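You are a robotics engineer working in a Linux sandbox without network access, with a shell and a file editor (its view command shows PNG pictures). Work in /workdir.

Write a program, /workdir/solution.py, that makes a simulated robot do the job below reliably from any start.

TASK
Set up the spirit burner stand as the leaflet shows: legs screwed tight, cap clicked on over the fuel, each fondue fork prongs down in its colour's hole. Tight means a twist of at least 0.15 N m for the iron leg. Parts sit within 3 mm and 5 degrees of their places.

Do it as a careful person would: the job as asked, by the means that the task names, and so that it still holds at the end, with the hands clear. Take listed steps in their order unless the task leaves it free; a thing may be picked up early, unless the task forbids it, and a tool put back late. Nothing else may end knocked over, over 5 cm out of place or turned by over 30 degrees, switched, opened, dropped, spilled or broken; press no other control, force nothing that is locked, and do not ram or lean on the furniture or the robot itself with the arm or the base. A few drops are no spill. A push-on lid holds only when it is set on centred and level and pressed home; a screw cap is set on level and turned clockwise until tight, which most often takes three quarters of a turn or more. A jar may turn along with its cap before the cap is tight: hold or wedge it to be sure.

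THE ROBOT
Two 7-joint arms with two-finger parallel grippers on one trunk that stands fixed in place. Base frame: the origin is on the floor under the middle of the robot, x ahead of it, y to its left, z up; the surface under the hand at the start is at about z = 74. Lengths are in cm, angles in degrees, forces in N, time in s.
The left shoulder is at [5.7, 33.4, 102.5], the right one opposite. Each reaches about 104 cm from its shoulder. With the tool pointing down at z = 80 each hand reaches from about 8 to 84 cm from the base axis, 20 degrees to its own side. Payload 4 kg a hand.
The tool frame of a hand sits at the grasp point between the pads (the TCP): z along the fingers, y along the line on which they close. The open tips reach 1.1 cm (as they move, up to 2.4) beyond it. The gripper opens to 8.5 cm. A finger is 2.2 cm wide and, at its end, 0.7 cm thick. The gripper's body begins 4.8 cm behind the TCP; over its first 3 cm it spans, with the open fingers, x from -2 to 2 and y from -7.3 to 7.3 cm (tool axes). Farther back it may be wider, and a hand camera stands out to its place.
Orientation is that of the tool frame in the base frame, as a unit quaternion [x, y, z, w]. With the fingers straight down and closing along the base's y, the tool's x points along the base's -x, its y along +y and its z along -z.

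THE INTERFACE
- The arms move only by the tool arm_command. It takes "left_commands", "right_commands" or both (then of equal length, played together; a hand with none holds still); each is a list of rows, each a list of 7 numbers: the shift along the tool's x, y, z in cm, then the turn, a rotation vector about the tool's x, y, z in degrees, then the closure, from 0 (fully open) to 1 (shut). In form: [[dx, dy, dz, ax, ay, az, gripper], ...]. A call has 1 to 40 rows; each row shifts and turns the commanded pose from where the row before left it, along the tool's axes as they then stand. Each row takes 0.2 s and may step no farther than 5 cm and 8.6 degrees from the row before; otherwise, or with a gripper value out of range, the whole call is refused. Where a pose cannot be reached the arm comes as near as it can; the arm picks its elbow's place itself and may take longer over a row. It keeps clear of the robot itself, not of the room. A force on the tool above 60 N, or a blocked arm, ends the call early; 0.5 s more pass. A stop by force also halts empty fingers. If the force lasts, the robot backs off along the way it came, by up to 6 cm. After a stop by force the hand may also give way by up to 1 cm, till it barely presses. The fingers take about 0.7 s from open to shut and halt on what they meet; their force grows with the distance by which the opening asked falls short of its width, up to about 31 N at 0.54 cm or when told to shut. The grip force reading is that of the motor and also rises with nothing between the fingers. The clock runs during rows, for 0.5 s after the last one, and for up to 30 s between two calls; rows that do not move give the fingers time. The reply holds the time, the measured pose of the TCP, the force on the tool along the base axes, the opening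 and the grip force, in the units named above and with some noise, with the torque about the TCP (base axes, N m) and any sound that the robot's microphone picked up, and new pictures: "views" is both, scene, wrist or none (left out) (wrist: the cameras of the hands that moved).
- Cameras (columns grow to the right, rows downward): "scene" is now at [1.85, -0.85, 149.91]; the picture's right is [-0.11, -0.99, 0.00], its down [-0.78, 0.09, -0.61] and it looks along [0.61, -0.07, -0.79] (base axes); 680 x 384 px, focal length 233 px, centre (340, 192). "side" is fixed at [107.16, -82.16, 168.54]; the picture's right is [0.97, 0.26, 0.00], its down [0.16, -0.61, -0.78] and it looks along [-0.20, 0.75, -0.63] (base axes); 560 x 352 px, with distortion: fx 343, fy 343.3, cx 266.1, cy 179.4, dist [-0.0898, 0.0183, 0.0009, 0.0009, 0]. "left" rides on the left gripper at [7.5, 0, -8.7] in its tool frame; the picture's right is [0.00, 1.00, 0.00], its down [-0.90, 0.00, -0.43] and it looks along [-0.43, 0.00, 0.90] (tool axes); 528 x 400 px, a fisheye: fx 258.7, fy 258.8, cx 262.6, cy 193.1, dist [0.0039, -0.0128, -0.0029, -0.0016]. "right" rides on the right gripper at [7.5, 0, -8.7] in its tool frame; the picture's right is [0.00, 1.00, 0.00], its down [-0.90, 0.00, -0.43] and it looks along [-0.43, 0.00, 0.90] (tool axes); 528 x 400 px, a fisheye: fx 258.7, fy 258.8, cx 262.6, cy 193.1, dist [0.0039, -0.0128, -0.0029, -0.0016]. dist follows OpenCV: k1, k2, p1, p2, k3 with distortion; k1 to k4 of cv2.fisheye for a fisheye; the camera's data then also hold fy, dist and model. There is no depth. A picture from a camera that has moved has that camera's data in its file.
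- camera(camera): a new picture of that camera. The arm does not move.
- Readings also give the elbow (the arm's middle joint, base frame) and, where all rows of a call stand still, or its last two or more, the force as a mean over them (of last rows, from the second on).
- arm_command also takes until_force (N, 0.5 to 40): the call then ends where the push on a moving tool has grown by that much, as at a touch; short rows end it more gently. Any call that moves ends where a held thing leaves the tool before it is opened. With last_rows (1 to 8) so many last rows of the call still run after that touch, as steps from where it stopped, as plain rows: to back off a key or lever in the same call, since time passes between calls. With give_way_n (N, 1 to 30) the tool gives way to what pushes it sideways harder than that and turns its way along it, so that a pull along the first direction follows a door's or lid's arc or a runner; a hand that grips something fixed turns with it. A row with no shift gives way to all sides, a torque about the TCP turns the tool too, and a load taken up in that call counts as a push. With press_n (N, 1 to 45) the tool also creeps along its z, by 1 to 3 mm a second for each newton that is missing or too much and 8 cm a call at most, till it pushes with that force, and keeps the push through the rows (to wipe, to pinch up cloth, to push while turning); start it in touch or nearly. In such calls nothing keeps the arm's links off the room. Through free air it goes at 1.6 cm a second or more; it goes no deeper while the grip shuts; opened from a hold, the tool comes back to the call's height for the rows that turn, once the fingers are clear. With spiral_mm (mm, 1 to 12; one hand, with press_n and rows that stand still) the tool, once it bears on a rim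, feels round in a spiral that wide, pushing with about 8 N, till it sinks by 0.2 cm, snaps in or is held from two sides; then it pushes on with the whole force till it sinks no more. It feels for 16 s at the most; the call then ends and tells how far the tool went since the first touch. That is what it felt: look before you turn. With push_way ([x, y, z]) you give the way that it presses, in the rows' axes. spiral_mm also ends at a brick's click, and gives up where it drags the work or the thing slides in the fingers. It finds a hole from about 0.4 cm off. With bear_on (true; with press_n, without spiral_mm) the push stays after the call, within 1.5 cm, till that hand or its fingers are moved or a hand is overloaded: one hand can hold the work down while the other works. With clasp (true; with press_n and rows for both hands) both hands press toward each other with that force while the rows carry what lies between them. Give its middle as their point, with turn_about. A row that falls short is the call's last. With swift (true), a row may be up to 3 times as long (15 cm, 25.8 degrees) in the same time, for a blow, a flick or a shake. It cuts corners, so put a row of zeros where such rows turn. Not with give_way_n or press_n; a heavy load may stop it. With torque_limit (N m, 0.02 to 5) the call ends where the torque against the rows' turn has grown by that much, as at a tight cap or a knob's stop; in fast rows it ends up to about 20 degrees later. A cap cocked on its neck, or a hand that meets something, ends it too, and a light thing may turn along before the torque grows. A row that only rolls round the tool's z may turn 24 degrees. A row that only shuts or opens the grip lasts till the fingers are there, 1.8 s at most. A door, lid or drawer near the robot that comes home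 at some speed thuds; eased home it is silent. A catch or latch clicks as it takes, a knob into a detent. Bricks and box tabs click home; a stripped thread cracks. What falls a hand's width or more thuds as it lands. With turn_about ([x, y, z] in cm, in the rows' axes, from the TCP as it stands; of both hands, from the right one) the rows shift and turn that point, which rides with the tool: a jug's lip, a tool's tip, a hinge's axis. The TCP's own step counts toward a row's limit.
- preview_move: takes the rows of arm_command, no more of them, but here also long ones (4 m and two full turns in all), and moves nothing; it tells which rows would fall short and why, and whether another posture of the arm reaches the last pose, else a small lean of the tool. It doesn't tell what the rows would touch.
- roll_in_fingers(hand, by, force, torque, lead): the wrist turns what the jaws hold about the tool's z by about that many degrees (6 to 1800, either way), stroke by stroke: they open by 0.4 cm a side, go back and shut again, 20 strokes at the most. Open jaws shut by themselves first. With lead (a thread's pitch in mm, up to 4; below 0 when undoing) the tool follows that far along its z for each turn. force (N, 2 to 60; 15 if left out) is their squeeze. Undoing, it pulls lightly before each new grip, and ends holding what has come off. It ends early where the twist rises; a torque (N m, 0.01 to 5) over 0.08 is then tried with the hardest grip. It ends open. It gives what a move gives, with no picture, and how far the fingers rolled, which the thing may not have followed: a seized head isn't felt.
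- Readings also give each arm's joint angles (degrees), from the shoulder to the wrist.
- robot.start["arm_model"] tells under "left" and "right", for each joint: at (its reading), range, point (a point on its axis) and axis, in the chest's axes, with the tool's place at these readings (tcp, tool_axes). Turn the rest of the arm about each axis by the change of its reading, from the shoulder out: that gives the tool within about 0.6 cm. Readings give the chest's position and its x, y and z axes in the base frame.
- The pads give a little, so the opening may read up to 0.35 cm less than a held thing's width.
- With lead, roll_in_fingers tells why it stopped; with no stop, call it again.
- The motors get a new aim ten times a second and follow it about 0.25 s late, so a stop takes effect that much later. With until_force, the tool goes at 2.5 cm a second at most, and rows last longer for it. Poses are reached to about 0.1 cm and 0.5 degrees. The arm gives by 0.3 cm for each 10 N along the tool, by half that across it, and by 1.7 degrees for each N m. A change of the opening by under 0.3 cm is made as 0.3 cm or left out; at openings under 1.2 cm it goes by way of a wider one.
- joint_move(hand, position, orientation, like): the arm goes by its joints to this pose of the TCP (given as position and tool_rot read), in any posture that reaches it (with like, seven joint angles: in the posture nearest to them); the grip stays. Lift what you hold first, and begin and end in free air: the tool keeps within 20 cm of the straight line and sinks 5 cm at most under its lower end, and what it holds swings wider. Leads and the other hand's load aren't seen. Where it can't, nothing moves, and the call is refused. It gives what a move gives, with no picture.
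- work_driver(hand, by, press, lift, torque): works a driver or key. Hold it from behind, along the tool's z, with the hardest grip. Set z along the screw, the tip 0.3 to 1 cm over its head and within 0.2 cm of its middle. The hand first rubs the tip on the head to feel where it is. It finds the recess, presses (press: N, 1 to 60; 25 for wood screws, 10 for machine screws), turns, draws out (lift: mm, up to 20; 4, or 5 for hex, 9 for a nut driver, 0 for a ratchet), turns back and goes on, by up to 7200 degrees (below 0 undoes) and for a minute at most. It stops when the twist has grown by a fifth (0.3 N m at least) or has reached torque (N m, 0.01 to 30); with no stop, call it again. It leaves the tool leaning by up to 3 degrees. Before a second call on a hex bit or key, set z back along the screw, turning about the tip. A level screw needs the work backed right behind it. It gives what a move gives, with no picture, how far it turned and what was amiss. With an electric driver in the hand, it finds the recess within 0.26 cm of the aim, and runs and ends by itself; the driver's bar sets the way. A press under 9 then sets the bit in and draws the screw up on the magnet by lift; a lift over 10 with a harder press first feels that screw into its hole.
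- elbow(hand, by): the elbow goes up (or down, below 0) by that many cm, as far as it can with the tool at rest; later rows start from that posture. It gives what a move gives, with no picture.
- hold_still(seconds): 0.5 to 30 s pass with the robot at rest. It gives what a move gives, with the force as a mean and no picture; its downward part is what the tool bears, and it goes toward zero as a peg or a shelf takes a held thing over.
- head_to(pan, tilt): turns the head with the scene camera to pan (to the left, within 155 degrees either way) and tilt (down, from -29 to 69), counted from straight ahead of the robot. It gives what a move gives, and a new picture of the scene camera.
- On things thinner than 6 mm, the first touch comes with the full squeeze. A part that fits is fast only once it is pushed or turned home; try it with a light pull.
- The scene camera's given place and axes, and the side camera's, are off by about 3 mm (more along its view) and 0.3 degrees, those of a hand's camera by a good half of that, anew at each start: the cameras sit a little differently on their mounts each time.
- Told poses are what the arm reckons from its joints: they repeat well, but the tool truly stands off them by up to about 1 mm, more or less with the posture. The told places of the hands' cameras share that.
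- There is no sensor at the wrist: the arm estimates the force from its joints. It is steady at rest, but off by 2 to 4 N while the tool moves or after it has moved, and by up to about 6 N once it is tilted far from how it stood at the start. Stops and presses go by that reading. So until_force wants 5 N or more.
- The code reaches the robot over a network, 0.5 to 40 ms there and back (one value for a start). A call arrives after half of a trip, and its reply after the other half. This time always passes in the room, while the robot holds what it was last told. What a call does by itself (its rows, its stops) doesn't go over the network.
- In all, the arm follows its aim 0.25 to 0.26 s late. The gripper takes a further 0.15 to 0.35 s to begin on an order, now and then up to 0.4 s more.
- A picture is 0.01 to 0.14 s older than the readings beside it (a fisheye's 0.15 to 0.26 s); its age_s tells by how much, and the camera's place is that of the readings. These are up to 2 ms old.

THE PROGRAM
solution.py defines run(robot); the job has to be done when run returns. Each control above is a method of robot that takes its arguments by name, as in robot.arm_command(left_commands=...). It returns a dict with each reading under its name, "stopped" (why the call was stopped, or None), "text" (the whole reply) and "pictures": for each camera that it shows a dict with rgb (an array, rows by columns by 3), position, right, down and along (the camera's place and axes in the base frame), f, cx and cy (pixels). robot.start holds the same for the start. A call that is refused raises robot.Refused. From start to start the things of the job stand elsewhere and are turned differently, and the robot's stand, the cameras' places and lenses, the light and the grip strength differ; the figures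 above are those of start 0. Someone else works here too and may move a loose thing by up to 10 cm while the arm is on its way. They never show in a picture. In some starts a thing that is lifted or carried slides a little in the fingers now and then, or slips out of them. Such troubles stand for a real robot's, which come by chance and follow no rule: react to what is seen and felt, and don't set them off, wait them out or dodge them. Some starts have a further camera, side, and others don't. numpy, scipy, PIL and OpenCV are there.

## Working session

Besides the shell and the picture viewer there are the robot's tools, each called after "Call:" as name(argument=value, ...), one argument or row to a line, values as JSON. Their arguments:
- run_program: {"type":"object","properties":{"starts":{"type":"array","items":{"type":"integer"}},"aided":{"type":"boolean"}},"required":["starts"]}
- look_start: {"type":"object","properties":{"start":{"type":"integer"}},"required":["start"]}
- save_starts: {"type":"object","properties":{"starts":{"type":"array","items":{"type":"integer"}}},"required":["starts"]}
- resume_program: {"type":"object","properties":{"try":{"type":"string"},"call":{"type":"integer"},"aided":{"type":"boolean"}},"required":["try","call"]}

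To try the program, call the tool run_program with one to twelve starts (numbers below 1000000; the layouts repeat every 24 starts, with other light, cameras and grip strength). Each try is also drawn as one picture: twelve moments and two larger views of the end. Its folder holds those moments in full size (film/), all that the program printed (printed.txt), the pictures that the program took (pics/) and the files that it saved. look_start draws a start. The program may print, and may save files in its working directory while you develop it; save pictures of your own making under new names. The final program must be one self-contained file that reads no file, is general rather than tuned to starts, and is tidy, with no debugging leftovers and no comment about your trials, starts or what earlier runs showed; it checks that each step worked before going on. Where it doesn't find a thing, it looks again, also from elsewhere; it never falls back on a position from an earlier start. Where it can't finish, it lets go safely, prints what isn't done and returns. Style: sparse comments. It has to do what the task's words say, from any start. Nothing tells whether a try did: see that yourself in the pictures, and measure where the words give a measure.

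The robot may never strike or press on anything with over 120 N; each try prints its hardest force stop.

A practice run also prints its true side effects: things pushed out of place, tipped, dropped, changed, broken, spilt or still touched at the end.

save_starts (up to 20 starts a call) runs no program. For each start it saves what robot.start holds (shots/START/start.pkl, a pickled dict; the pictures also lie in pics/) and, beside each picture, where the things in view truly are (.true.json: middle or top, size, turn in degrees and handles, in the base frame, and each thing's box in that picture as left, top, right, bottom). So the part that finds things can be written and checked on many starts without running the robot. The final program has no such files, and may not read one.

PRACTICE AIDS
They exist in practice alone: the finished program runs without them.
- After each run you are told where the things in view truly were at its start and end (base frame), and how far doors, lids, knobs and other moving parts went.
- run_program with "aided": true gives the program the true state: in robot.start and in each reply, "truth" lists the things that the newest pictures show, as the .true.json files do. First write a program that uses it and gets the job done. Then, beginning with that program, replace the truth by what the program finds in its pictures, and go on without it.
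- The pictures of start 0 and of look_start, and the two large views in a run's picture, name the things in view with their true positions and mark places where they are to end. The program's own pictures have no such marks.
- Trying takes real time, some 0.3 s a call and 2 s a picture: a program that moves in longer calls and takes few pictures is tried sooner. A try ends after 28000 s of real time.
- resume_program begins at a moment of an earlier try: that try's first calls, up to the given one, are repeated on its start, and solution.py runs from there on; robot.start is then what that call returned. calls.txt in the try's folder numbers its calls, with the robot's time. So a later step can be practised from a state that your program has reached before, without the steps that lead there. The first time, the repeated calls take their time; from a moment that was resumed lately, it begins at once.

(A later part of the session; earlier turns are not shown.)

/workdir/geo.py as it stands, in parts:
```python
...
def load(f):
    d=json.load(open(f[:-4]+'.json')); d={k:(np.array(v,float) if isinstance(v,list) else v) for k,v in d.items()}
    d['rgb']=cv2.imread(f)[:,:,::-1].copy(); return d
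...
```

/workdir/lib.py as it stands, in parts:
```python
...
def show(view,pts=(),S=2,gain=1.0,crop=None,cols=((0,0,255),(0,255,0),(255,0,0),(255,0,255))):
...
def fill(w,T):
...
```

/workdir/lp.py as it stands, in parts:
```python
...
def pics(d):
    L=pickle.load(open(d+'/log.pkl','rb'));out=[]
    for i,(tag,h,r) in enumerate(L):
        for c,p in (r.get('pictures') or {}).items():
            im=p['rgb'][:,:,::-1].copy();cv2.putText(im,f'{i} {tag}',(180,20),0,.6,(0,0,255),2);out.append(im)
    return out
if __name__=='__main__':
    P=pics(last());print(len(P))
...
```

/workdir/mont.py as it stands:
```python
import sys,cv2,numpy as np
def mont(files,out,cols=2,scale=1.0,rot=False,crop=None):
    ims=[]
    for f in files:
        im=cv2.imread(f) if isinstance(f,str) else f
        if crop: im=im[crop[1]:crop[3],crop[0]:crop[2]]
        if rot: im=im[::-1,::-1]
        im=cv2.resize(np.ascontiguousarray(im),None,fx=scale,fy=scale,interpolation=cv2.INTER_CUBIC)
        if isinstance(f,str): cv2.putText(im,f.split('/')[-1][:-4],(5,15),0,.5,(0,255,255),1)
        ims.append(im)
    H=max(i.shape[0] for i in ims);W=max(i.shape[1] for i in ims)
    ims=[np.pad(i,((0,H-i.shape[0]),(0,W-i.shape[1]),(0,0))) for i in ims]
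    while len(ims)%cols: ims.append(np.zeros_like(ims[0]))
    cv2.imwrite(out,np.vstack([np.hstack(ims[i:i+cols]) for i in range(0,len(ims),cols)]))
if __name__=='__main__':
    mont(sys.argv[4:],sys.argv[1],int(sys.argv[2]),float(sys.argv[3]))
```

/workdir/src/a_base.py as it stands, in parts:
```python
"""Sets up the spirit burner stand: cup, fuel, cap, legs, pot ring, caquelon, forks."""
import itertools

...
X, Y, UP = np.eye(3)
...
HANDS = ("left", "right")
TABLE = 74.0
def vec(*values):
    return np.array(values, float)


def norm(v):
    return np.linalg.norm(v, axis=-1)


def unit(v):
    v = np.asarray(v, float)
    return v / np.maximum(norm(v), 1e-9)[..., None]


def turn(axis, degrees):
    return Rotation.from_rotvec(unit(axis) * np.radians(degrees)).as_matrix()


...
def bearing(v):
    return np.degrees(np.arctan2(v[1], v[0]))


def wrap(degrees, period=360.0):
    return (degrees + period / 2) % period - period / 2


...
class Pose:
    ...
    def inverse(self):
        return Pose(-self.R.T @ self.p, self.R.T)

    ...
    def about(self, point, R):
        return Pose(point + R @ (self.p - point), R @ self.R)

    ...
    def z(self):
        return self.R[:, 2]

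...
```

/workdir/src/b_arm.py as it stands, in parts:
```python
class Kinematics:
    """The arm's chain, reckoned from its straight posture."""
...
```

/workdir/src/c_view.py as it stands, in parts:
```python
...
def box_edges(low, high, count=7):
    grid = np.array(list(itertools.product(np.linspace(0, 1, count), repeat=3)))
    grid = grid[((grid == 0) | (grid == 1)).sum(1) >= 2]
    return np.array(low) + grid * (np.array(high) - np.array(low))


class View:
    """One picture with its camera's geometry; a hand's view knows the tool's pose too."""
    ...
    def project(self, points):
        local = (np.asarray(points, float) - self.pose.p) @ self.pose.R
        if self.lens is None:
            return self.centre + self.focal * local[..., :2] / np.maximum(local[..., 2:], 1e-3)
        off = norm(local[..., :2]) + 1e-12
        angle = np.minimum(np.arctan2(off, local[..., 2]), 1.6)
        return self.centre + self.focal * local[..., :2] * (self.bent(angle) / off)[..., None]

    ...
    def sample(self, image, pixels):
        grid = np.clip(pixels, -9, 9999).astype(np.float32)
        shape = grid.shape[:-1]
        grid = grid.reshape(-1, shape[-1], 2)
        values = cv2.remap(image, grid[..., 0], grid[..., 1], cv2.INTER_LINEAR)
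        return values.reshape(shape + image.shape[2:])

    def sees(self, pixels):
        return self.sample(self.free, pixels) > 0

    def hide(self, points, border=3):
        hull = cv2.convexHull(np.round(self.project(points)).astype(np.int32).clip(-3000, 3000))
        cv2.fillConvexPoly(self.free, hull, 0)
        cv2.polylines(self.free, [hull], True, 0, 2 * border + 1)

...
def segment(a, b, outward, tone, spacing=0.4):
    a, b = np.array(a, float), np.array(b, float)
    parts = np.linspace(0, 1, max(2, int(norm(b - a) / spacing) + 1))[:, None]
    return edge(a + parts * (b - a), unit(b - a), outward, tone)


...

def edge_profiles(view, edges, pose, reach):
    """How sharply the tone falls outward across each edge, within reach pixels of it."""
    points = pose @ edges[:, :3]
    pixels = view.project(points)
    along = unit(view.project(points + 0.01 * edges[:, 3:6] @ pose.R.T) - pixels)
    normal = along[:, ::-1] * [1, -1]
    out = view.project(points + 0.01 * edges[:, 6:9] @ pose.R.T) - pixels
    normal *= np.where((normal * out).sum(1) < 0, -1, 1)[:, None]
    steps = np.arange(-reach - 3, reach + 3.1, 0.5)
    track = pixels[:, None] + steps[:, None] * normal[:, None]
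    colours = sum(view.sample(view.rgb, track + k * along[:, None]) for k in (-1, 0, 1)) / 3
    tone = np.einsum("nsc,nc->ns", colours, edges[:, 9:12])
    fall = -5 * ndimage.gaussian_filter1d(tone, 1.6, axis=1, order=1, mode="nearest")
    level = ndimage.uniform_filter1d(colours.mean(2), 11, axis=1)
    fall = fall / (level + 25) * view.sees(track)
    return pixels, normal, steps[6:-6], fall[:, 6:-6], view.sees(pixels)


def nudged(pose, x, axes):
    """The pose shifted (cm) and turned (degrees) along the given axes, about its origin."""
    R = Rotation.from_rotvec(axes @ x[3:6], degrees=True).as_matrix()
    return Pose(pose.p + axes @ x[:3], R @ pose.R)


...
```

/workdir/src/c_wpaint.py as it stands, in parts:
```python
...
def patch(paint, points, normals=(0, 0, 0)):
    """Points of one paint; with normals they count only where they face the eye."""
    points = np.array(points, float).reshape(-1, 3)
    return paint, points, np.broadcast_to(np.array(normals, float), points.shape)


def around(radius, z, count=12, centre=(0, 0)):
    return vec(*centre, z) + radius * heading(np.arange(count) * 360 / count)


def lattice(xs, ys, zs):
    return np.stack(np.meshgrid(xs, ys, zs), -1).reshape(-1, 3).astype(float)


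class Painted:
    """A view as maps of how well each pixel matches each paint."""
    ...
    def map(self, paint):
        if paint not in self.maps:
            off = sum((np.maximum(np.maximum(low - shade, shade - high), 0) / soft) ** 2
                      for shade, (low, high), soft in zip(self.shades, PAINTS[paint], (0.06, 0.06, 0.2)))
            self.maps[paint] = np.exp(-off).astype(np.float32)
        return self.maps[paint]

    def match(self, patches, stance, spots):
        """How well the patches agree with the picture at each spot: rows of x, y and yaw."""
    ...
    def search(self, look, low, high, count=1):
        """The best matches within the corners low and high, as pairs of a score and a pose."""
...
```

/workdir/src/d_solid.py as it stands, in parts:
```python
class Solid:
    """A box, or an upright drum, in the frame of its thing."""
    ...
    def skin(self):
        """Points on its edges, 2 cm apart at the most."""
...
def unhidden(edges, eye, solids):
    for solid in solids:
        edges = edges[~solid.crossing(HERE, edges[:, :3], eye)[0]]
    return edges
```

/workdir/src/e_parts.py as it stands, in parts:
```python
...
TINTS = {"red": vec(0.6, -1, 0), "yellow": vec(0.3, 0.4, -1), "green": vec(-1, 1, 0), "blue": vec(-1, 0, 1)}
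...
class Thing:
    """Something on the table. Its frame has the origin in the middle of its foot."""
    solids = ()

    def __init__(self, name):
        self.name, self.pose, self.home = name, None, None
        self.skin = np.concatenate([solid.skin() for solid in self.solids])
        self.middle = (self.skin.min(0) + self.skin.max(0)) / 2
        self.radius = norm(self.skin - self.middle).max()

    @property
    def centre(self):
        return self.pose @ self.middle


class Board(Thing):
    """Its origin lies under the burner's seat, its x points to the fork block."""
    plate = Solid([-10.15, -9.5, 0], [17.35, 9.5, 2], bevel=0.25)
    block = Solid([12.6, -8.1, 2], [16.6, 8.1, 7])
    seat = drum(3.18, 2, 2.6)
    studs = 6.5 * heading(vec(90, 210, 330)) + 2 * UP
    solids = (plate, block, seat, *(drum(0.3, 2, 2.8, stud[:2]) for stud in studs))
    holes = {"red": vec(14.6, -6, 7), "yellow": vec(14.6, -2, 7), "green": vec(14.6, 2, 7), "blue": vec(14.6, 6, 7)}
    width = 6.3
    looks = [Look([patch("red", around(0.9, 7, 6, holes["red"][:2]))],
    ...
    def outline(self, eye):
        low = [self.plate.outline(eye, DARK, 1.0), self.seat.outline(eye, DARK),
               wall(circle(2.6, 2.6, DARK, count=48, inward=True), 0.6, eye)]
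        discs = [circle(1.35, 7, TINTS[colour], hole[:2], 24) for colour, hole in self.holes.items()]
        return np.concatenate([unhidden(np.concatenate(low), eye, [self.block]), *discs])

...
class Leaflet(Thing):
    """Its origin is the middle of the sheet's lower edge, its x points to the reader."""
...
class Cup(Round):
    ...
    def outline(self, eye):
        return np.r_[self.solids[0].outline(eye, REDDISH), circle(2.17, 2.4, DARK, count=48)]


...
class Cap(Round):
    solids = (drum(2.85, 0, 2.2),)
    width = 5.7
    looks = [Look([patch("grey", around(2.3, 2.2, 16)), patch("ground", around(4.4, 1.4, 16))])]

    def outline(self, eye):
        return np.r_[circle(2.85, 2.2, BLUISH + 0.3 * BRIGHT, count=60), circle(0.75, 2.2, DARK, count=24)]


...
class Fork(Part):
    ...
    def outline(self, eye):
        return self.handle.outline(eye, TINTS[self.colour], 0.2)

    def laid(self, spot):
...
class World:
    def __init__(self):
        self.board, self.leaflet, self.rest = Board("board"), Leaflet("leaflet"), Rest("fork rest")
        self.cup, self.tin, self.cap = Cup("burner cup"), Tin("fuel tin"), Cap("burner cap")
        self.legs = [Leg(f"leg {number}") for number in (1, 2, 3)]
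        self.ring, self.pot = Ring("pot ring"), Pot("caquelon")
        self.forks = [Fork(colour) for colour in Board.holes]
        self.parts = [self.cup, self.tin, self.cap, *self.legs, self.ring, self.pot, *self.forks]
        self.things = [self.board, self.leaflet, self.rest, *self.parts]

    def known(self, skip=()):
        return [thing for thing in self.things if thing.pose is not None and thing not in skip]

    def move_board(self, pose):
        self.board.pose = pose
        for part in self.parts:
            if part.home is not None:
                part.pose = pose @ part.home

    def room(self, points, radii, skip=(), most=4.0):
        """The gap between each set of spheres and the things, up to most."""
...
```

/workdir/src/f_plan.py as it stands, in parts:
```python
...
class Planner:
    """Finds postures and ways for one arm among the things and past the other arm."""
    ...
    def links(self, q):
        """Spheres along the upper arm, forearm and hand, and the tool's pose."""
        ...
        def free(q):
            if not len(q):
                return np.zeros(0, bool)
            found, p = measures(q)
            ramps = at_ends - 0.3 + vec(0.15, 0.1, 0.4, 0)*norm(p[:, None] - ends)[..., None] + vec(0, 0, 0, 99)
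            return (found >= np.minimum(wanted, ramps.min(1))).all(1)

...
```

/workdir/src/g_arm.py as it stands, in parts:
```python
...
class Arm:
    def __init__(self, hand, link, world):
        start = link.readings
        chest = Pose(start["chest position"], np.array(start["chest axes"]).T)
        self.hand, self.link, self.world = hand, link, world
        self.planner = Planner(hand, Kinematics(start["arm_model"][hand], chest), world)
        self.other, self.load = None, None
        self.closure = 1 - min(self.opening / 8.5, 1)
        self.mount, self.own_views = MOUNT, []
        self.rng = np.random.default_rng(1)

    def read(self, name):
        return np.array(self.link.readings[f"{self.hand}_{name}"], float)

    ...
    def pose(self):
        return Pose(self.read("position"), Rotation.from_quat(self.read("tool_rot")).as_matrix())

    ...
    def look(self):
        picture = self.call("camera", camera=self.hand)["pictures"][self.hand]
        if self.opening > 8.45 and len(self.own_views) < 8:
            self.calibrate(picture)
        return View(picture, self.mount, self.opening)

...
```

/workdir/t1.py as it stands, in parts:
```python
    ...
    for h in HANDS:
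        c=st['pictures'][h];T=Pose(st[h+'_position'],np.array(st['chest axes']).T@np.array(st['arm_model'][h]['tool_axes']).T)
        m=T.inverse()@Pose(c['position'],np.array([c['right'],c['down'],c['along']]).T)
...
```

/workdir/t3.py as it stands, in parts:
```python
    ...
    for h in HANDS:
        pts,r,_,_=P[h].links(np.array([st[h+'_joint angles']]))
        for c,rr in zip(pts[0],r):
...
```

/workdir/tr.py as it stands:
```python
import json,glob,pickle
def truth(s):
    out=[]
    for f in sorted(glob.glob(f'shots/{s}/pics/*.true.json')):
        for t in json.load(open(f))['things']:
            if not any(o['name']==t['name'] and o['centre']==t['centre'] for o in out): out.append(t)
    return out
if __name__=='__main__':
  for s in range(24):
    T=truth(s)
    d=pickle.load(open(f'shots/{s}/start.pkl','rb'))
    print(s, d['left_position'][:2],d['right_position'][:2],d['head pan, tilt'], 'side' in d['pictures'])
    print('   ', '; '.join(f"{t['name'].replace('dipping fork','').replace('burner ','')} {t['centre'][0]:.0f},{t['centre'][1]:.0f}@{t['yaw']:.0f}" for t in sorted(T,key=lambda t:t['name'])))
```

View /workdir/v/a.png

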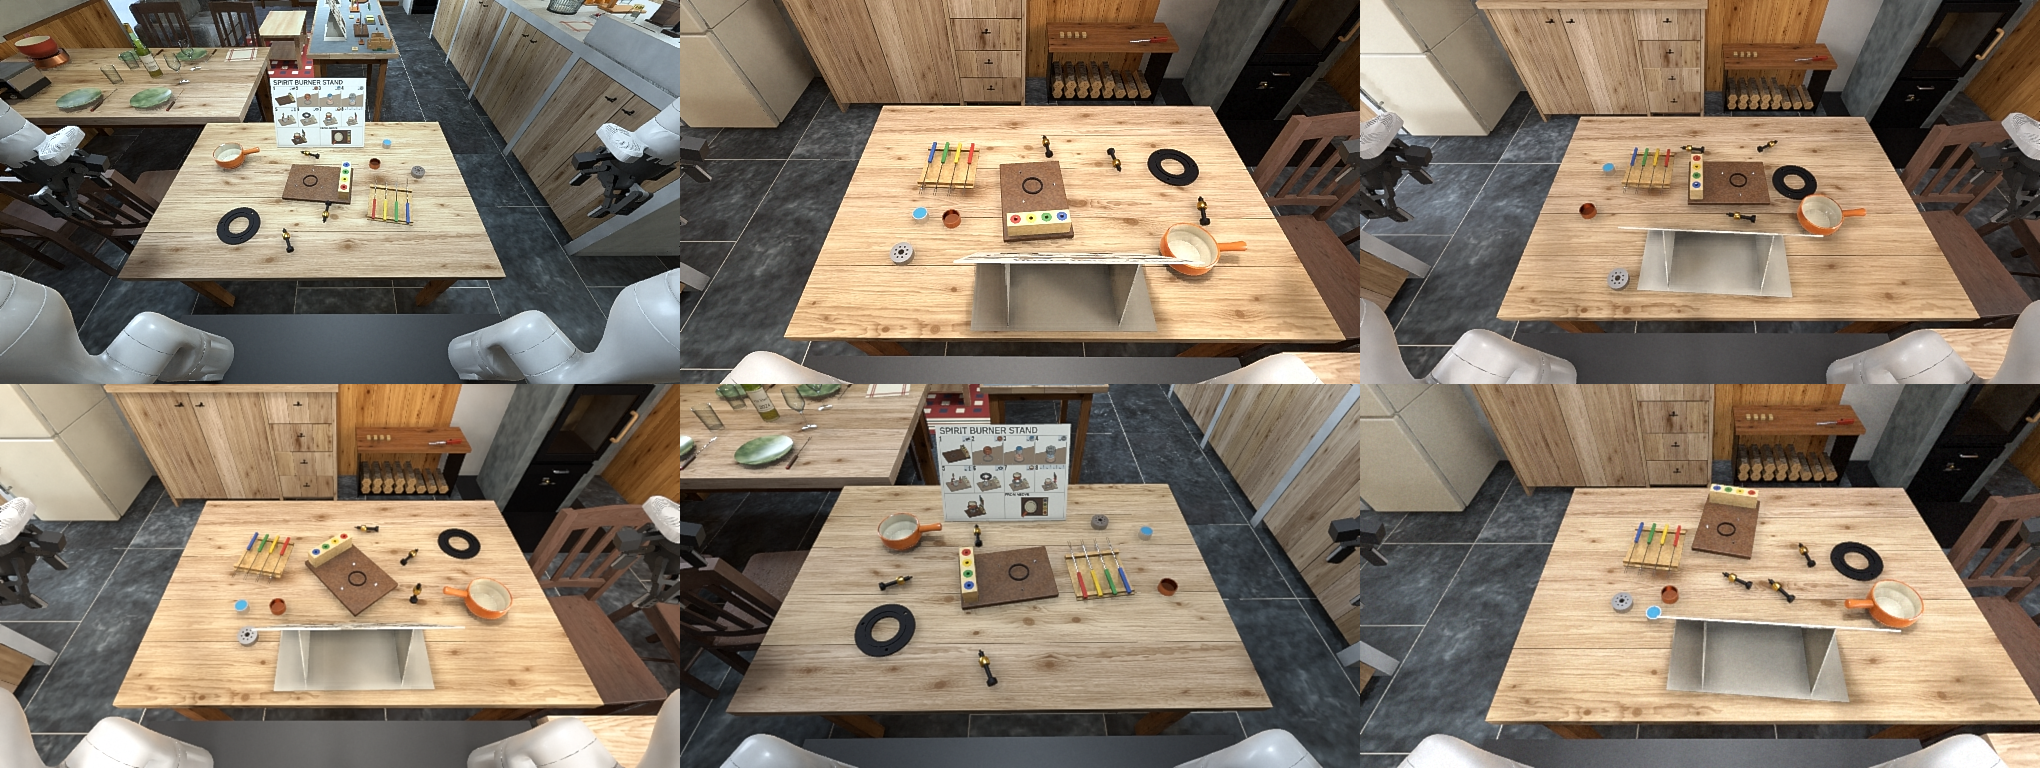

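```bash
cd /workdir; cat > src/h_sight.py <<'E'


REGION = (vec(16, -76), vec(102, 76))
BALL = unit(box_edges([-1, -1, -1], [1, 1, 1], 3))


class Sight:
    """Keeps the world's poses in line with the pictures."""

    def __init__(self, world, arms=()):
        self.world, self.arms = world, arms

    def painted(self, view, skip=()):
        """The view's paints, with the arms and the things not skipped blanked out."""
        view = copy.copy(view)
        view.free = view.free.copy()
        for arm in self.arms:
            for *centre, radius in arm.spheres():
                if (centre - view.pose.p) @ view.pose.z > radius + 3 and (view.tool is None or
                                                                          norm(arm.pose.p - view.tool.p) > 1):
                    view.hide(centre + radius * BALL, 1)
        for thing in self.world.known(skip):
            self.blank(view, thing)
        points = lattice(np.arange(28, 92, 1.5), np.arange(-48, 49, 1.5), [TABLE])
        points = points[self.world.room(points[:, None], 0.0, [self.world.leaflet]) > 1]
        pixels = view.project(points)
        colours = view.sample(view.rgb, pixels)[view.sees(pixels)]
        return Painted(view, np.median(colours if len(colours) > 20 else view.rgb[view.free > 0], 0))

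    def blank(self, view, thing):
        solids = {self.world.board: [Board.block], self.world.rest: []}.get(thing, thing.solids)
        if thing is self.world.leaflet:
            solids = [Leaflet.sheet, Solid([-19.5, -21, 0], [0, 21, 0.3])]
        for solid in solids:
            points = thing.pose @ solid.skin()
            points = points[unit(points - view.pose.p) @ view.pose.z > 0.25]
            if len(points) > 2:
                view.hide(points, 0)

    def matches(self, thing, painted, low, high, count=1):
        found = [match for look in thing.looks for match in painted.search(look, low, high, count)]
        return [pose for score, pose in sorted(found, key=lambda match: -match[0]) if score > thing.least]

    def survey(self, view, wanted=None):
        """Finds the loose things in a wide view; returns those that it saw."""
        world = self.world
        order = [world.leaflet, world.board, world.pot, world.ring, world.rest, *world.forks,
                 world.cup, world.tin, world.cap, *world.legs]
        loose = [thing for thing in order if thing.home is None and thing in (wanted or order)]
        painted, seen = self.painted(view, loose), []
        for thing in loose:
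            poses = self.matches(thing, painted, REGION[0], REGION[1] + 12 * (thing is world.leaflet), 3)
            if not poses:
                continue
            same = [pose for pose in poses if thing.is_at(pose)]
            others = [leg for leg in world.legs if thing in world.legs and leg not in seen and leg.pose is not None]
            fresh = [pose for pose in poses if not any(leg.is_at(pose) for leg in others)]
            if not same or not (thing in world.legs or thing.is_at(poses[0])):
                if not fresh:
                    continue
                world.put(thing, fresh[0])
            seen.append(thing)
            self.blank(painted.view, thing)
        return seen
E
sed -i 's/^import itertools/import copy\nimport itertools/' src/a_base.py
python - <<'E'
s=open('/workdir/src/e_parts.py').read()
s=s.replace('''    solids = ()

''','''    solids, looks, least = (), (), 0.55

''',1)
s=s.replace('''        return self.pose @ self.middle
''','''        return self.pose @ self.middle

    def is_at(self, pose):
        """Whether a roughly found pose agrees with the known one."""
        if self.pose is None:
            return False
        look = self.looks[0]
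        pivot, level = look.stance.inverse() @ look.pivot, look.stance.R[0]
        turned = wrap(bearing(pose.R @ level) - bearing(self.pose.R @ level), look.period)
        return norm(pose @ pivot - self.pose @ pivot) < 3 and (abs(turned) < 20 or abs(self.pose.z @ pose.z) > 0.9
                                                               and self.pose.z[2] > 0.7 and self in ())
''',1)
s=s.replace('''    def move_board(self, pose):
        self.board.pose = pose
        for part in self.parts:
            if part.home is not None:
                part.pose = pose @ part.home
''','''    def put(self, thing, pose):
        """Sets a thing's pose; the fitted parts go along with the board."""
        thing.pose = pose
        for part in self.parts:
            if thing is self.board and part.home is not None:
                part.pose = pose @ part.home
''')
s=s.replace('''        look = self.looks[0]
        pivot, level = look.stance.inverse() @ look.pivot, look.stance.R[0]
        turned = wrap(bearing(pose.R @ level) - bearing(self.pose.R @ level), look.period)
        return norm(pose @ pivot - self.pose @ pivot) < 3 and (abs(turned) < 20 or abs(self.pose.z @ pose.z) > 0.9
                                                               and self.pose.z[2] > 0.7 and self in ())
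''','''        look = max(self.looks, key=lambda look: look.stance.z[2] * pose.z[2] - look.stance.z[2] ** 2 / 2)
        pivot, level = look.stance.inverse() @ look.pivot, look.stance.R[0]
        turned = wrap(bearing(pose.R @ level) - bearing(self.pose.R @ level), look.period)
        return norm(pose @ pivot - self.pose @ pivot) < 3 and abs(turned) < 20 and abs(pose.z[2] - self.pose.z[2]) < 0.5
''')
open('/workdir/src/e_parts.py','w').write(s)
E
cat > t4.py <<'E'
from lib import *
class FA:
    def __init__(s,h,r,st,w):
        s.P=Planner(h,Kinematics(st['arm_model'][h],Pose(st['chest position'],np.array(st['chest axes']).T)),w);s.q=np.array(r[h+'_joint angles']);s.pose=Pose(r[h+'_position'])
    def spheres(s):
        p,r,_,_=s.P.links(s.q[None]);return np.c_[p[0],r]
if __name__=='__main__':
  ims=[]
  for d in sorted(glob.glob('runs/01[56]_*')):
    st,log=pickle.load(open(d+'/log.pkl','rb'));r=[r for t,h,r in log if t=='head'][0]
    w=World();S=Sight(w,[FA(h,r,st,w) for h in HANDS]);W=fill(World(),r['truth']);v=View(r['pictures']['scene'])
    sc={}
    def matches(thing,painted,low,high,count=1):
        found=sorted([m for look in thing.looks for m in painted.search(look,low,high,count)],key=lambda m:-m[0])
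        sc[thing]=(found[0][0] if found else 0,max([0]+[s for s,p in found if norm(p@thing.middle-found[0][1]@thing.middle)>10 and thing not in w.legs[:2]]))
        return [p for s,p in found if s>thing.least]
    S.matches=matches
    t0=time.time();seen=S.survey(v);out=f'{d[-7:]} {time.time()-t0:.1f}s '
    for t,T in zip(w.things,W.things):
        mid=vec(0,0,17.5) if t in w.forks else t.middle
        if t in w.legs and t.pose: T=min(W.legs,key=lambda l:norm(l.centre-t.centre))
        e=norm(t.pose@mid-T.pose@mid) if t.pose and T.pose else -1
        out+=f'{t.name.replace("burner ","")[:4]} {sc[t][0]:.2f}/{sc[t][1]:.2f}:{e:.1f} '
    print(out.replace('0.','.'))
    ims.append(show(v,[t.pose@t.skin for t in w.known()],2)[100:700,200:1200])
  mont(ims[:4],'v/a.png',2)
E
python t4.py
```

```text
_start0 1.9s boar .92/.55:.4 leaf .96/.00:-1.0 fork .77/.00:-1.0 cup .96/.00:.7 fuel .94/.52:.1 cap .99/.78:.1 leg  .96/.00:.7 leg  .94/.00:.2 leg  .84/.60:.2 pot  1.00/.66:.5 caqu .67/.35:1.4 red  .99/.43:.1 yell 1.00/.95:.2 gree 1.00/.00:.3 blue 1.00/.43:.2 
_start1 2.0s boar .94/.61:.5 leaf .91/.00:-1.0 fork .79/.00:-1.0 cup .98/.53:.7 fuel 1.00/.50:.3 cap 1.00/.73:.5 leg  .96/.00:.8 leg  .95/.00:1.5 leg  .90/.72:.7 pot  1.00/.66:.6 caqu .82/.42:.5 red  .98/.90:.6 yell 1.00/.89:.3 gree 1.00/.91:.8 blue 1.00/.91:.8 
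start17 1.9s boar .86/.59:.6 leaf .95/.95:-1.0 fork .86/.00:-1.0 cup .99/.00:.6 fuel 1.00/.52:.6 cap 1.00/.84:.6 leg  .97/.00:.7 leg  .96/.00:.9 leg  .94/.78:.6 pot  .96/.73:.3 caqu .87/.35:.3 red  .99/.92:.7 yell 1.00/.92:.3 gree 1.00/.43:.7 blue 1.00/.93:.8 
start19 1.9s boar .94/.61:.4 leaf .93/.00:-1.0 fork .87/.00:-1.0 cup .99/.00:.8 fuel 1.00/.52:.2 cap 1.00/.84:.3 leg  .92/.00:.5 leg  .90/.00:.8 leg  .87/.74:.8 pot  1.00/.75:.8 caqu .73/.35:.9 red  .99/.43:.2 yell .98/.78:.6 gree 1.00/.00:.1 blue .98/.45:.1 
start28 1.9s boar 1.00/.62:.8 leaf .95/.00:-1.0 fork .78/.00:-1.0 cup 1.00/.00:1.1 fuel .99/.52:1.4 cap .98/.62:1.2 leg  .97/.00:1.0 leg  .96/.00:.3 leg  .96/.68:1.3 pot  1.00/.63:.2 caqu .69/.38:.4 red  1.00/.43:1.2 yell 1.00/.55:1.3 gree 1.00/.45:1.3 blue 1.00/.45:1.3 
start31 1.9s boar .88/.60:1.1 leaf .91/.89:-1.0 fork .88/.00:-1.0 cup .99/.57:.2 fuel 1.00/.50:.5 cap 1.00/.95:.5 leg  1.00/.00:.4 leg  .99/.00:.7 leg  .97/.73:1.6 pot  1.00/.62:.8 caqu .79/.35:.2 red  1.00/.43:1.0 yell 1.00/.92:.6 gree 1.00/.96:1.0 blue 1.00/.43:1.0 
start35 1.9s boar .59/.44:.2 leaf .91/.00:-1.0 fork .69/.00:-1.0 cup .91/.57:1.7 fuel 1.00/.50:.4 cap .90/.90:49.5 leg  .85/.00:.6 leg  .73/.00:.4 leg  .73/.59:.7 pot  .99/.64:.5 caqu .71/.35:1.2 red  .99/.88:.2 yell .80/.65:2.8 gree 1.00/.88:.2 blue 1.00/.92:.2 
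start44 1.9s boar .75/.57:.2 leaf .94/.00:-1.0 fork .75/.00:1.5 cup .91/.57:.2 fuel .95/.49:.4 cap .98/.74:.2 leg  .96/.00:.3 leg  .90/.00:.2 leg  .74/.64:1.5 pot  1.00/.69:.2 caqu .68/.35:.5 red  .99/.91:.5 yell .99/.96:.6 gree 1.00/.92:.6 blue 1.00/.45:.5 
```

View /workdir/v/a.png

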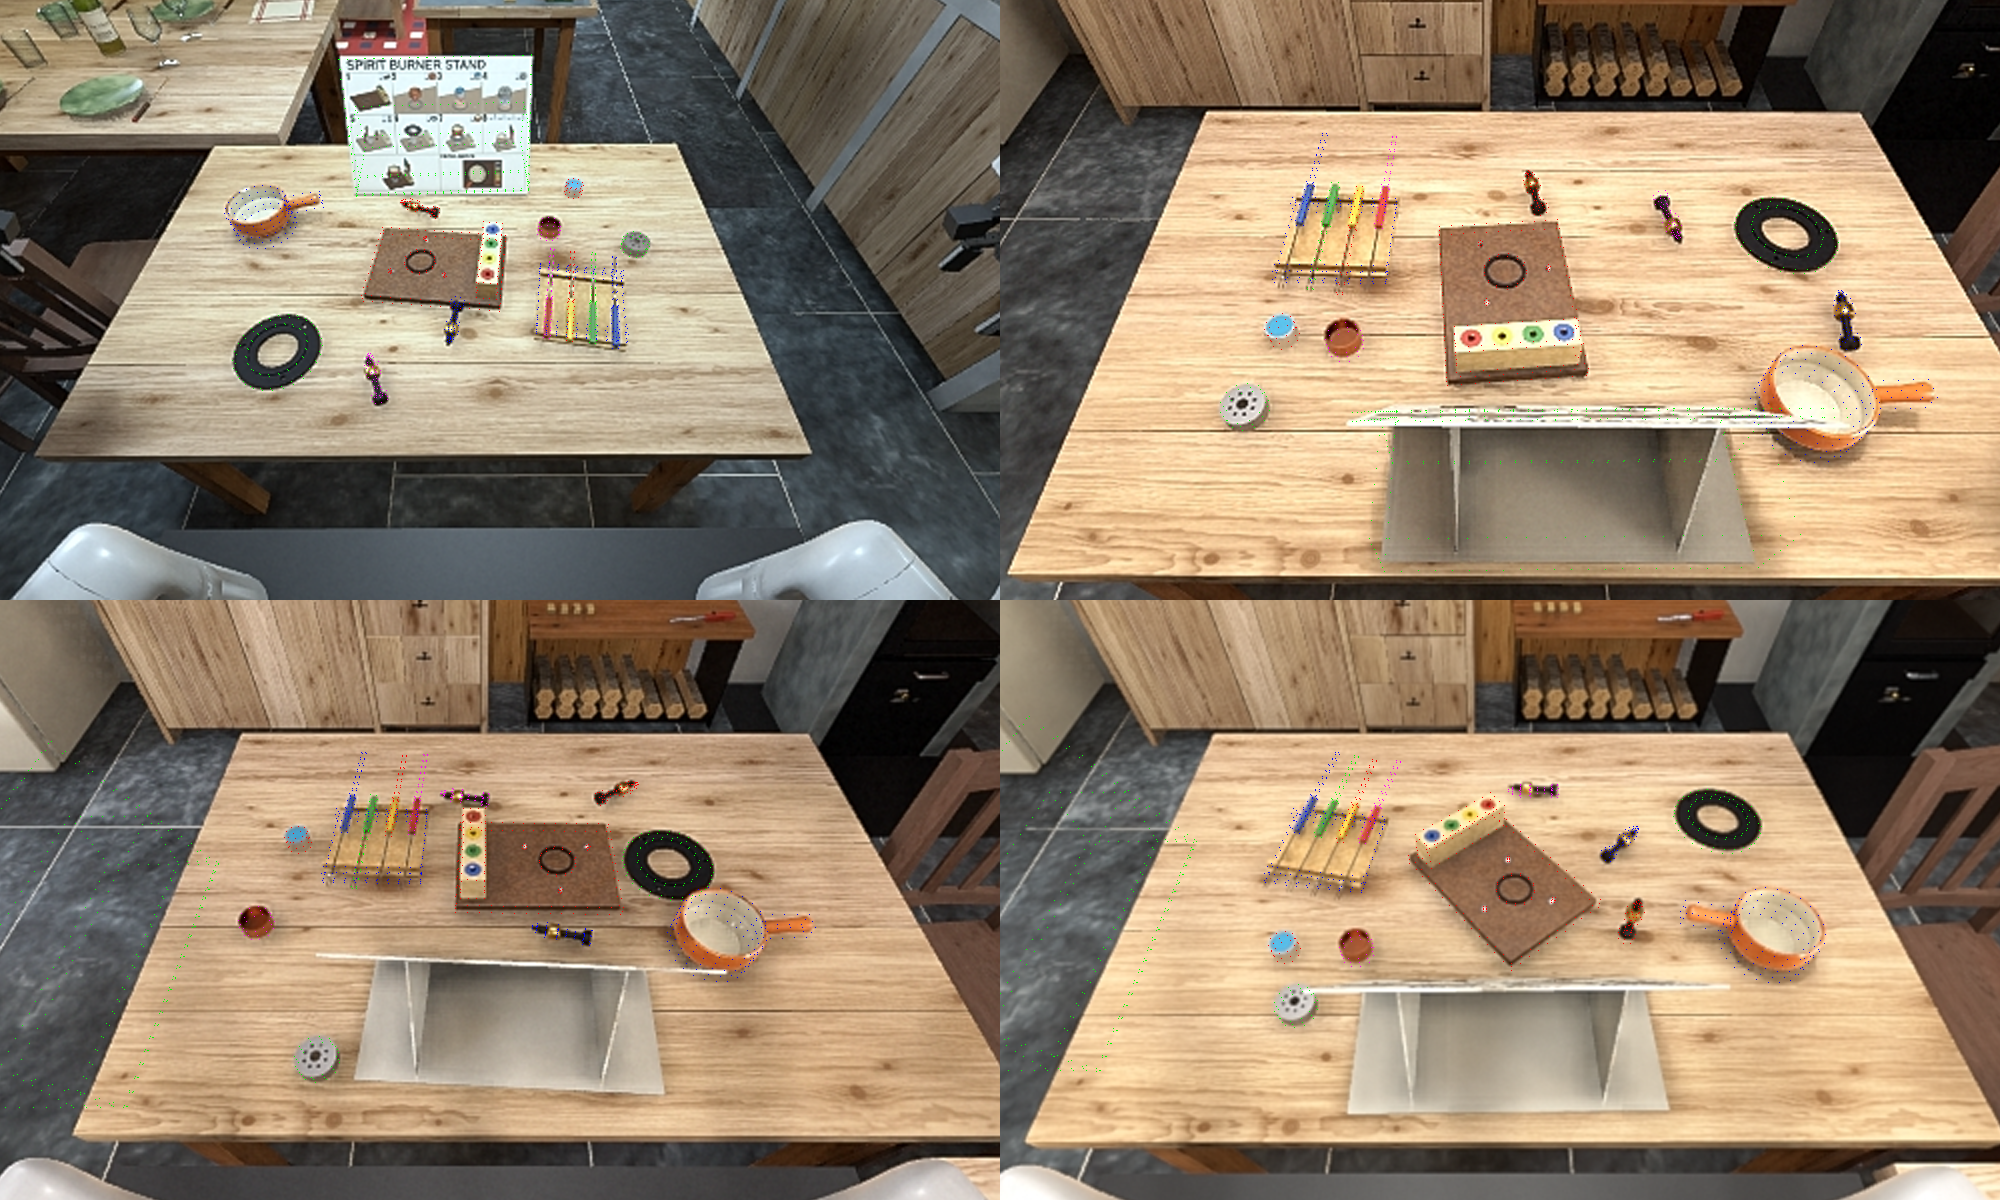

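```bash
cd /workdir; python - <<'E'
s=open('/workdir/src/c_view.py').read()
a=s.index('def edge_profiles');b=s.index('def nudged')
s=s[:a]+'''def wire(a, b, width, eye, spacing=0.3):
    """A thin shiny line, lighter or darker than what is behind it; it has no tone."""
    return segment(a, b, width * unit(np.cross(np.subtract(b, a), eye - np.array(a))), (0, 0, 0), spacing)


def edge_profiles(view, edges, pose, reach):
    """How sharply the tone falls outward across each edge, within reach pixels of it."""
    points = pose @ edges[:, :3]
    pixels = view.project(points)
    along = unit(view.project(points + 0.01 * edges[:, 3:6] @ pose.R.T) - pixels)
    normal = along[:, ::-1] * [1, -1]
    out = 100 * (normal * (view.project(points + 0.01 * edges[:, 6:9] @ pose.R.T) - pixels)).sum(1)
    normal *= np.where(out < 0, -1, 1)[:, None]
    steps = np.arange(-reach - 3, reach + 3.1, 0.5)
    track = pixels[:, None] + steps[:, None] * normal[:, None]

    def across(track, along):
        return sum(view.sample(view.rgb, track + k * along[:, None]) for k in (-1, 0, 1)) / 3

    colours = across(track, along)
    tone = np.einsum("nsc,nc->ns", colours, edges[:, 9:12])
    fall = -5 * ndimage.gaussian_filter1d(tone, 1.6, axis=1, order=1, mode="nearest")
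    thin = np.flatnonzero(~edges[:, 9:12].any(1))
    if len(thin):
        aside = (np.maximum(np.abs(out[thin]), 1.6)[:, None] * normal[thin])[:, None]
        left, right = (across(track[thin] + k * aside, along[thin]) for k in (1, -1))
        odd = np.minimum(norm(colours[thin] - left), norm(colours[thin] - right)) - norm(left - right) / 2
        width = np.clip(np.median(np.abs(out[thin])) * 0.6, 1, 5)
        fall[thin] = ndimage.gaussian_filter1d(np.maximum(odd, 0), width, axis=1, mode="nearest")
    level = ndimage.uniform_filter1d(colours.mean(2), 11, axis=1)
    fall = fall / (level + 25) * view.sees(track)
    return pixels, normal, steps[6:-6], fall[:, 6:-6], view.sees(pixels)


'''+s[b:]
open('/workdir/src/c_view.py','w').write(s)

s=open('/workdir/src/c_wpaint.py').read()
s=s.replace('''    "brass"''','''    "hole": ((-0.3, 0.3), (-0.3, 0.35), (-3.5, -0.6)),
    "brass"''')
open('/workdir/src/c_wpaint.py','w').write(s)

s=open('/workdir/src/e_parts.py').read()
s=s.replace('''patch("grey", around(2.3, 2.2, 16)), ''','''patch("grey", around(2.3, 2.2, 16)), patch("hole", around(0.25, 2.2, 3)),
                   ''')
s=s.replace('''        return self.handle.outline(eye, TINTS[self.colour], 0.2)
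''','''        shaft = unhidden(wire(2.8 * UP, 12.6 * UP, 0.42, eye), eye, [self.handle])
        return np.r_[self.handle.outline(eye, TINTS[self.colour], 0.25), shaft]

    def turned_right(self, pose, view):
        """The lying pose, or its reverse about the handle if the shaft shows on the other side."""
        def shaft_seen(turned):
            trials = (pose.about(pose @ (17.5 * UP), turn(UP, turned + off)) for off in range(-6, 7))
            return max(np.median(edge_profiles(view, wire(3 * UP, 12 * UP, 0.42, trial.inverse() @ view.pose.p),
                                               trial, 2)[3], 0).max() for trial in trials)

        return pose.about(pose @ (17.5 * UP), turn(UP, max((0, 180), key=shaft_seen)))
''')
s=s.replace('''        self.things = [self.board, self.leaflet, self.rest, *self.parts]
''','''        self.things = [self.board, self.leaflet, self.rest, *self.parts]
        self.low, self.high = vec(14, -90), vec(112, 90)
''')
open('/workdir/src/e_parts.py','w').write(s)

s=open('/workdir/src/h_sight.py').read()
s=s.replace("REGION = (vec(16, -76), vec(102, 76))\n","")
s=s.replace("self.matches(thing, painted, REGION[0], REGION[1] + 12 * (thing is world.leaflet), 3)","self.matches(thing, painted, world.low + 2, world.high - 2, 3)")
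s=s.replace('''        return [pose for score, pose in sorted(found, key=lambda match: -match[0]) if score > thing.least]
''','''        poses = [pose for score, pose in sorted(found, key=lambda match: -match[0]) if score > thing.least]
        return [thing.turned_right(pose, painted.view) for pose in poses] if isinstance(thing, Fork) else poses

    def find_table(self, view):
        """Bounds the table top by the stretch in which most is wood, along x and along y."""
        world, painted = self.world, self.painted(view)
        xs, ys = (np.arange(world.low[i], world.high[i]) for i in (0, 1))
        wood = view.sample(painted.map("ground"), view.project(lattice(xs, ys, [TABLE]))).reshape(len(ys), len(xs))
        for i, places, share in ((0, xs, wood[np.abs(ys) < 45].mean(0)), (1, ys, wood[:, np.abs(xs - 60) < 30].mean(1))):
            total = np.cumsum(share - 0.3)
            last = np.argmax(total - np.minimum.accumulate(total))
            world.low[i], world.high[i] = places[np.argmin(total[:last + 1])], places[last]
''')
open('/workdir/src/h_sight.py','w').write(s)
s=open('t4.py').read()
s=s.replace("return [p for s,p in found if s>thing.least]","return Sight.matches(S,thing,painted,low,high,count)").replace("t0=time.time();seen","S.find_table(v);print(w.low,w.high,end=' ');t0=time.time();seen").replace("mid=vec(0,0,17.5) if t in w.forks else t.middle","mid=t.middle").replace("ims[:4]","[ims[i] for i in (2,3,5,6)]")
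open('t4.py','w').write(s)
E
python t4.py
```

```text
[ 26. -54.] [111.  72.] _start0 3.6s boar .92/.53:.4 leaf .95/.00:-1.0 fork .77/.00:-1.0 cup .96/.59:.7 fuel .94/.52:.1 cap .99/.66:.2 leg  .97/.00:.7 leg  .94/.00:.2 leg  .83/.76:.2 pot  1.00/.66:.5 caqu .67/.35:1.4 red  .99/.90:.1 yell 1.00/.95:.1 gree 1.00/.90:.3 blue 1.00/.43:.3 
[ 19. -73.] [111.  53.] _start1 3.6s boar .94/.61:.5 leaf .91/.00:-1.0 fork .79/.00:-1.0 cup .98/.00:.7 fuel 1.00/.50:.3 cap 1.00/.59:.4 leg  .96/.00:.9 leg  .94/.00:1.4 leg  .90/.65:.7 pot  1.00/.76:.6 caqu .81/.42:.5 red  .98/.88:.7 yell .99/.89:.4 gree 1.00/.45:.8 blue 1.00/.43:.7 
[ 19. -88.] [111.  52.] start17 3.6s boar .87/.57:.6 leaf .93/.00:-1.0 fork .86/.00:-1.0 cup .99/.00:.6 fuel 1.00/.52:.6 cap 1.00/.65:.5 leg  .97/.00:.4 leg  .96/.00:.9 leg  .94/.69:.6 pot  .96/.78:.3 caqu .83/.38:.3 red  .99/.89:.7 yell 1.00/.91:.3 gree 1.00/.43:.8 blue 1.00/.96:.9 
[ 19. -84.] [111.  58.] start19 3.6s boar .95/.60:.4 leaf .98/.00:-1.0 fork .87/.00:-1.0 cup .99/.00:.8 fuel 1.00/.52:.2 cap .95/.71:.1 leg  .91/.00:.5 leg  .89/.00:.8 leg  .87/.75:.8 pot  1.00/.75:.8 caqu .73/.41:.9 red  .99/.43:.2 yell .98/.80:.7 gree 1.00/.45:.2 blue .98/.44:.1 
[ 22. -58.] [107.  67.] start28 3.4s boar 1.00/.62:.8 leaf .95/.00:-1.0 fork .78/.00:-1.0 cup 1.00/.59:1.1 fuel .99/.52:1.4 cap .97/.69:1.4 leg  .98/.00:1.0 leg  .97/.00:.3 leg  .96/.72:1.3 pot  1.00/.62:.2 caqu .69/.38:.4 red  1.00/.43:1.2 yell 1.00/.00:1.4 gree 1.00/.00:1.3 blue 1.00/.45:1.3 
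[ 19. -88.] [111.  48.] start31 3.5s boar .87/.58:1.1 leaf .89/.00:-1.0 fork .86/.00:-1.0 cup .71/.66:59.9 fuel 1.00/.49:.5 cap 1.00/.61:.5 leg  .97/.00:1.6 leg  .61/.00:1.3 leg  .60/.59:36.7 pot  .99/.70:.9 caqu .49/.40:-1.0 red  1.00/.91:1.0 yell 1.00/.93:.6 gree 1.00/.43:1.0 blue 1.00/.43:1.0 
[ 21. -48.] [105.  77.] start35 3.4s boar .60/.43:.1 leaf .91/.00:-1.0 fork .69/.00:-1.0 cup .91/.55:1.3 fuel 1.00/.50:.4 cap .81/.71:.5 leg  .85/.00:.6 leg  .74/.00:.5 leg  .74/.56:.4 pot  .99/.61:.5 caqu .71/.35:1.2 red  .99/.88:.1 yell .83/.80:1.6 gree 1.00/.88:.0 blue 1.00/.90:.2 
[ 21. -69.] [107.  57.] start44 3.4s boar .75/.57:.2 leaf .94/.00:-1.0 fork .75/.00:1.5 cup .91/.58:.2 fuel .95/.49:.4 cap .98/.71:.3 leg  .96/.00:.4 leg  .90/.00:.2 leg  .74/.56:1.5 pot  1.00/.69:.2 caqu .68/.35:.5 red  .99/.92:.7 yell .99/.94:.7 gree 1.00/.92:.7 blue 1.00/.91:.7 
```

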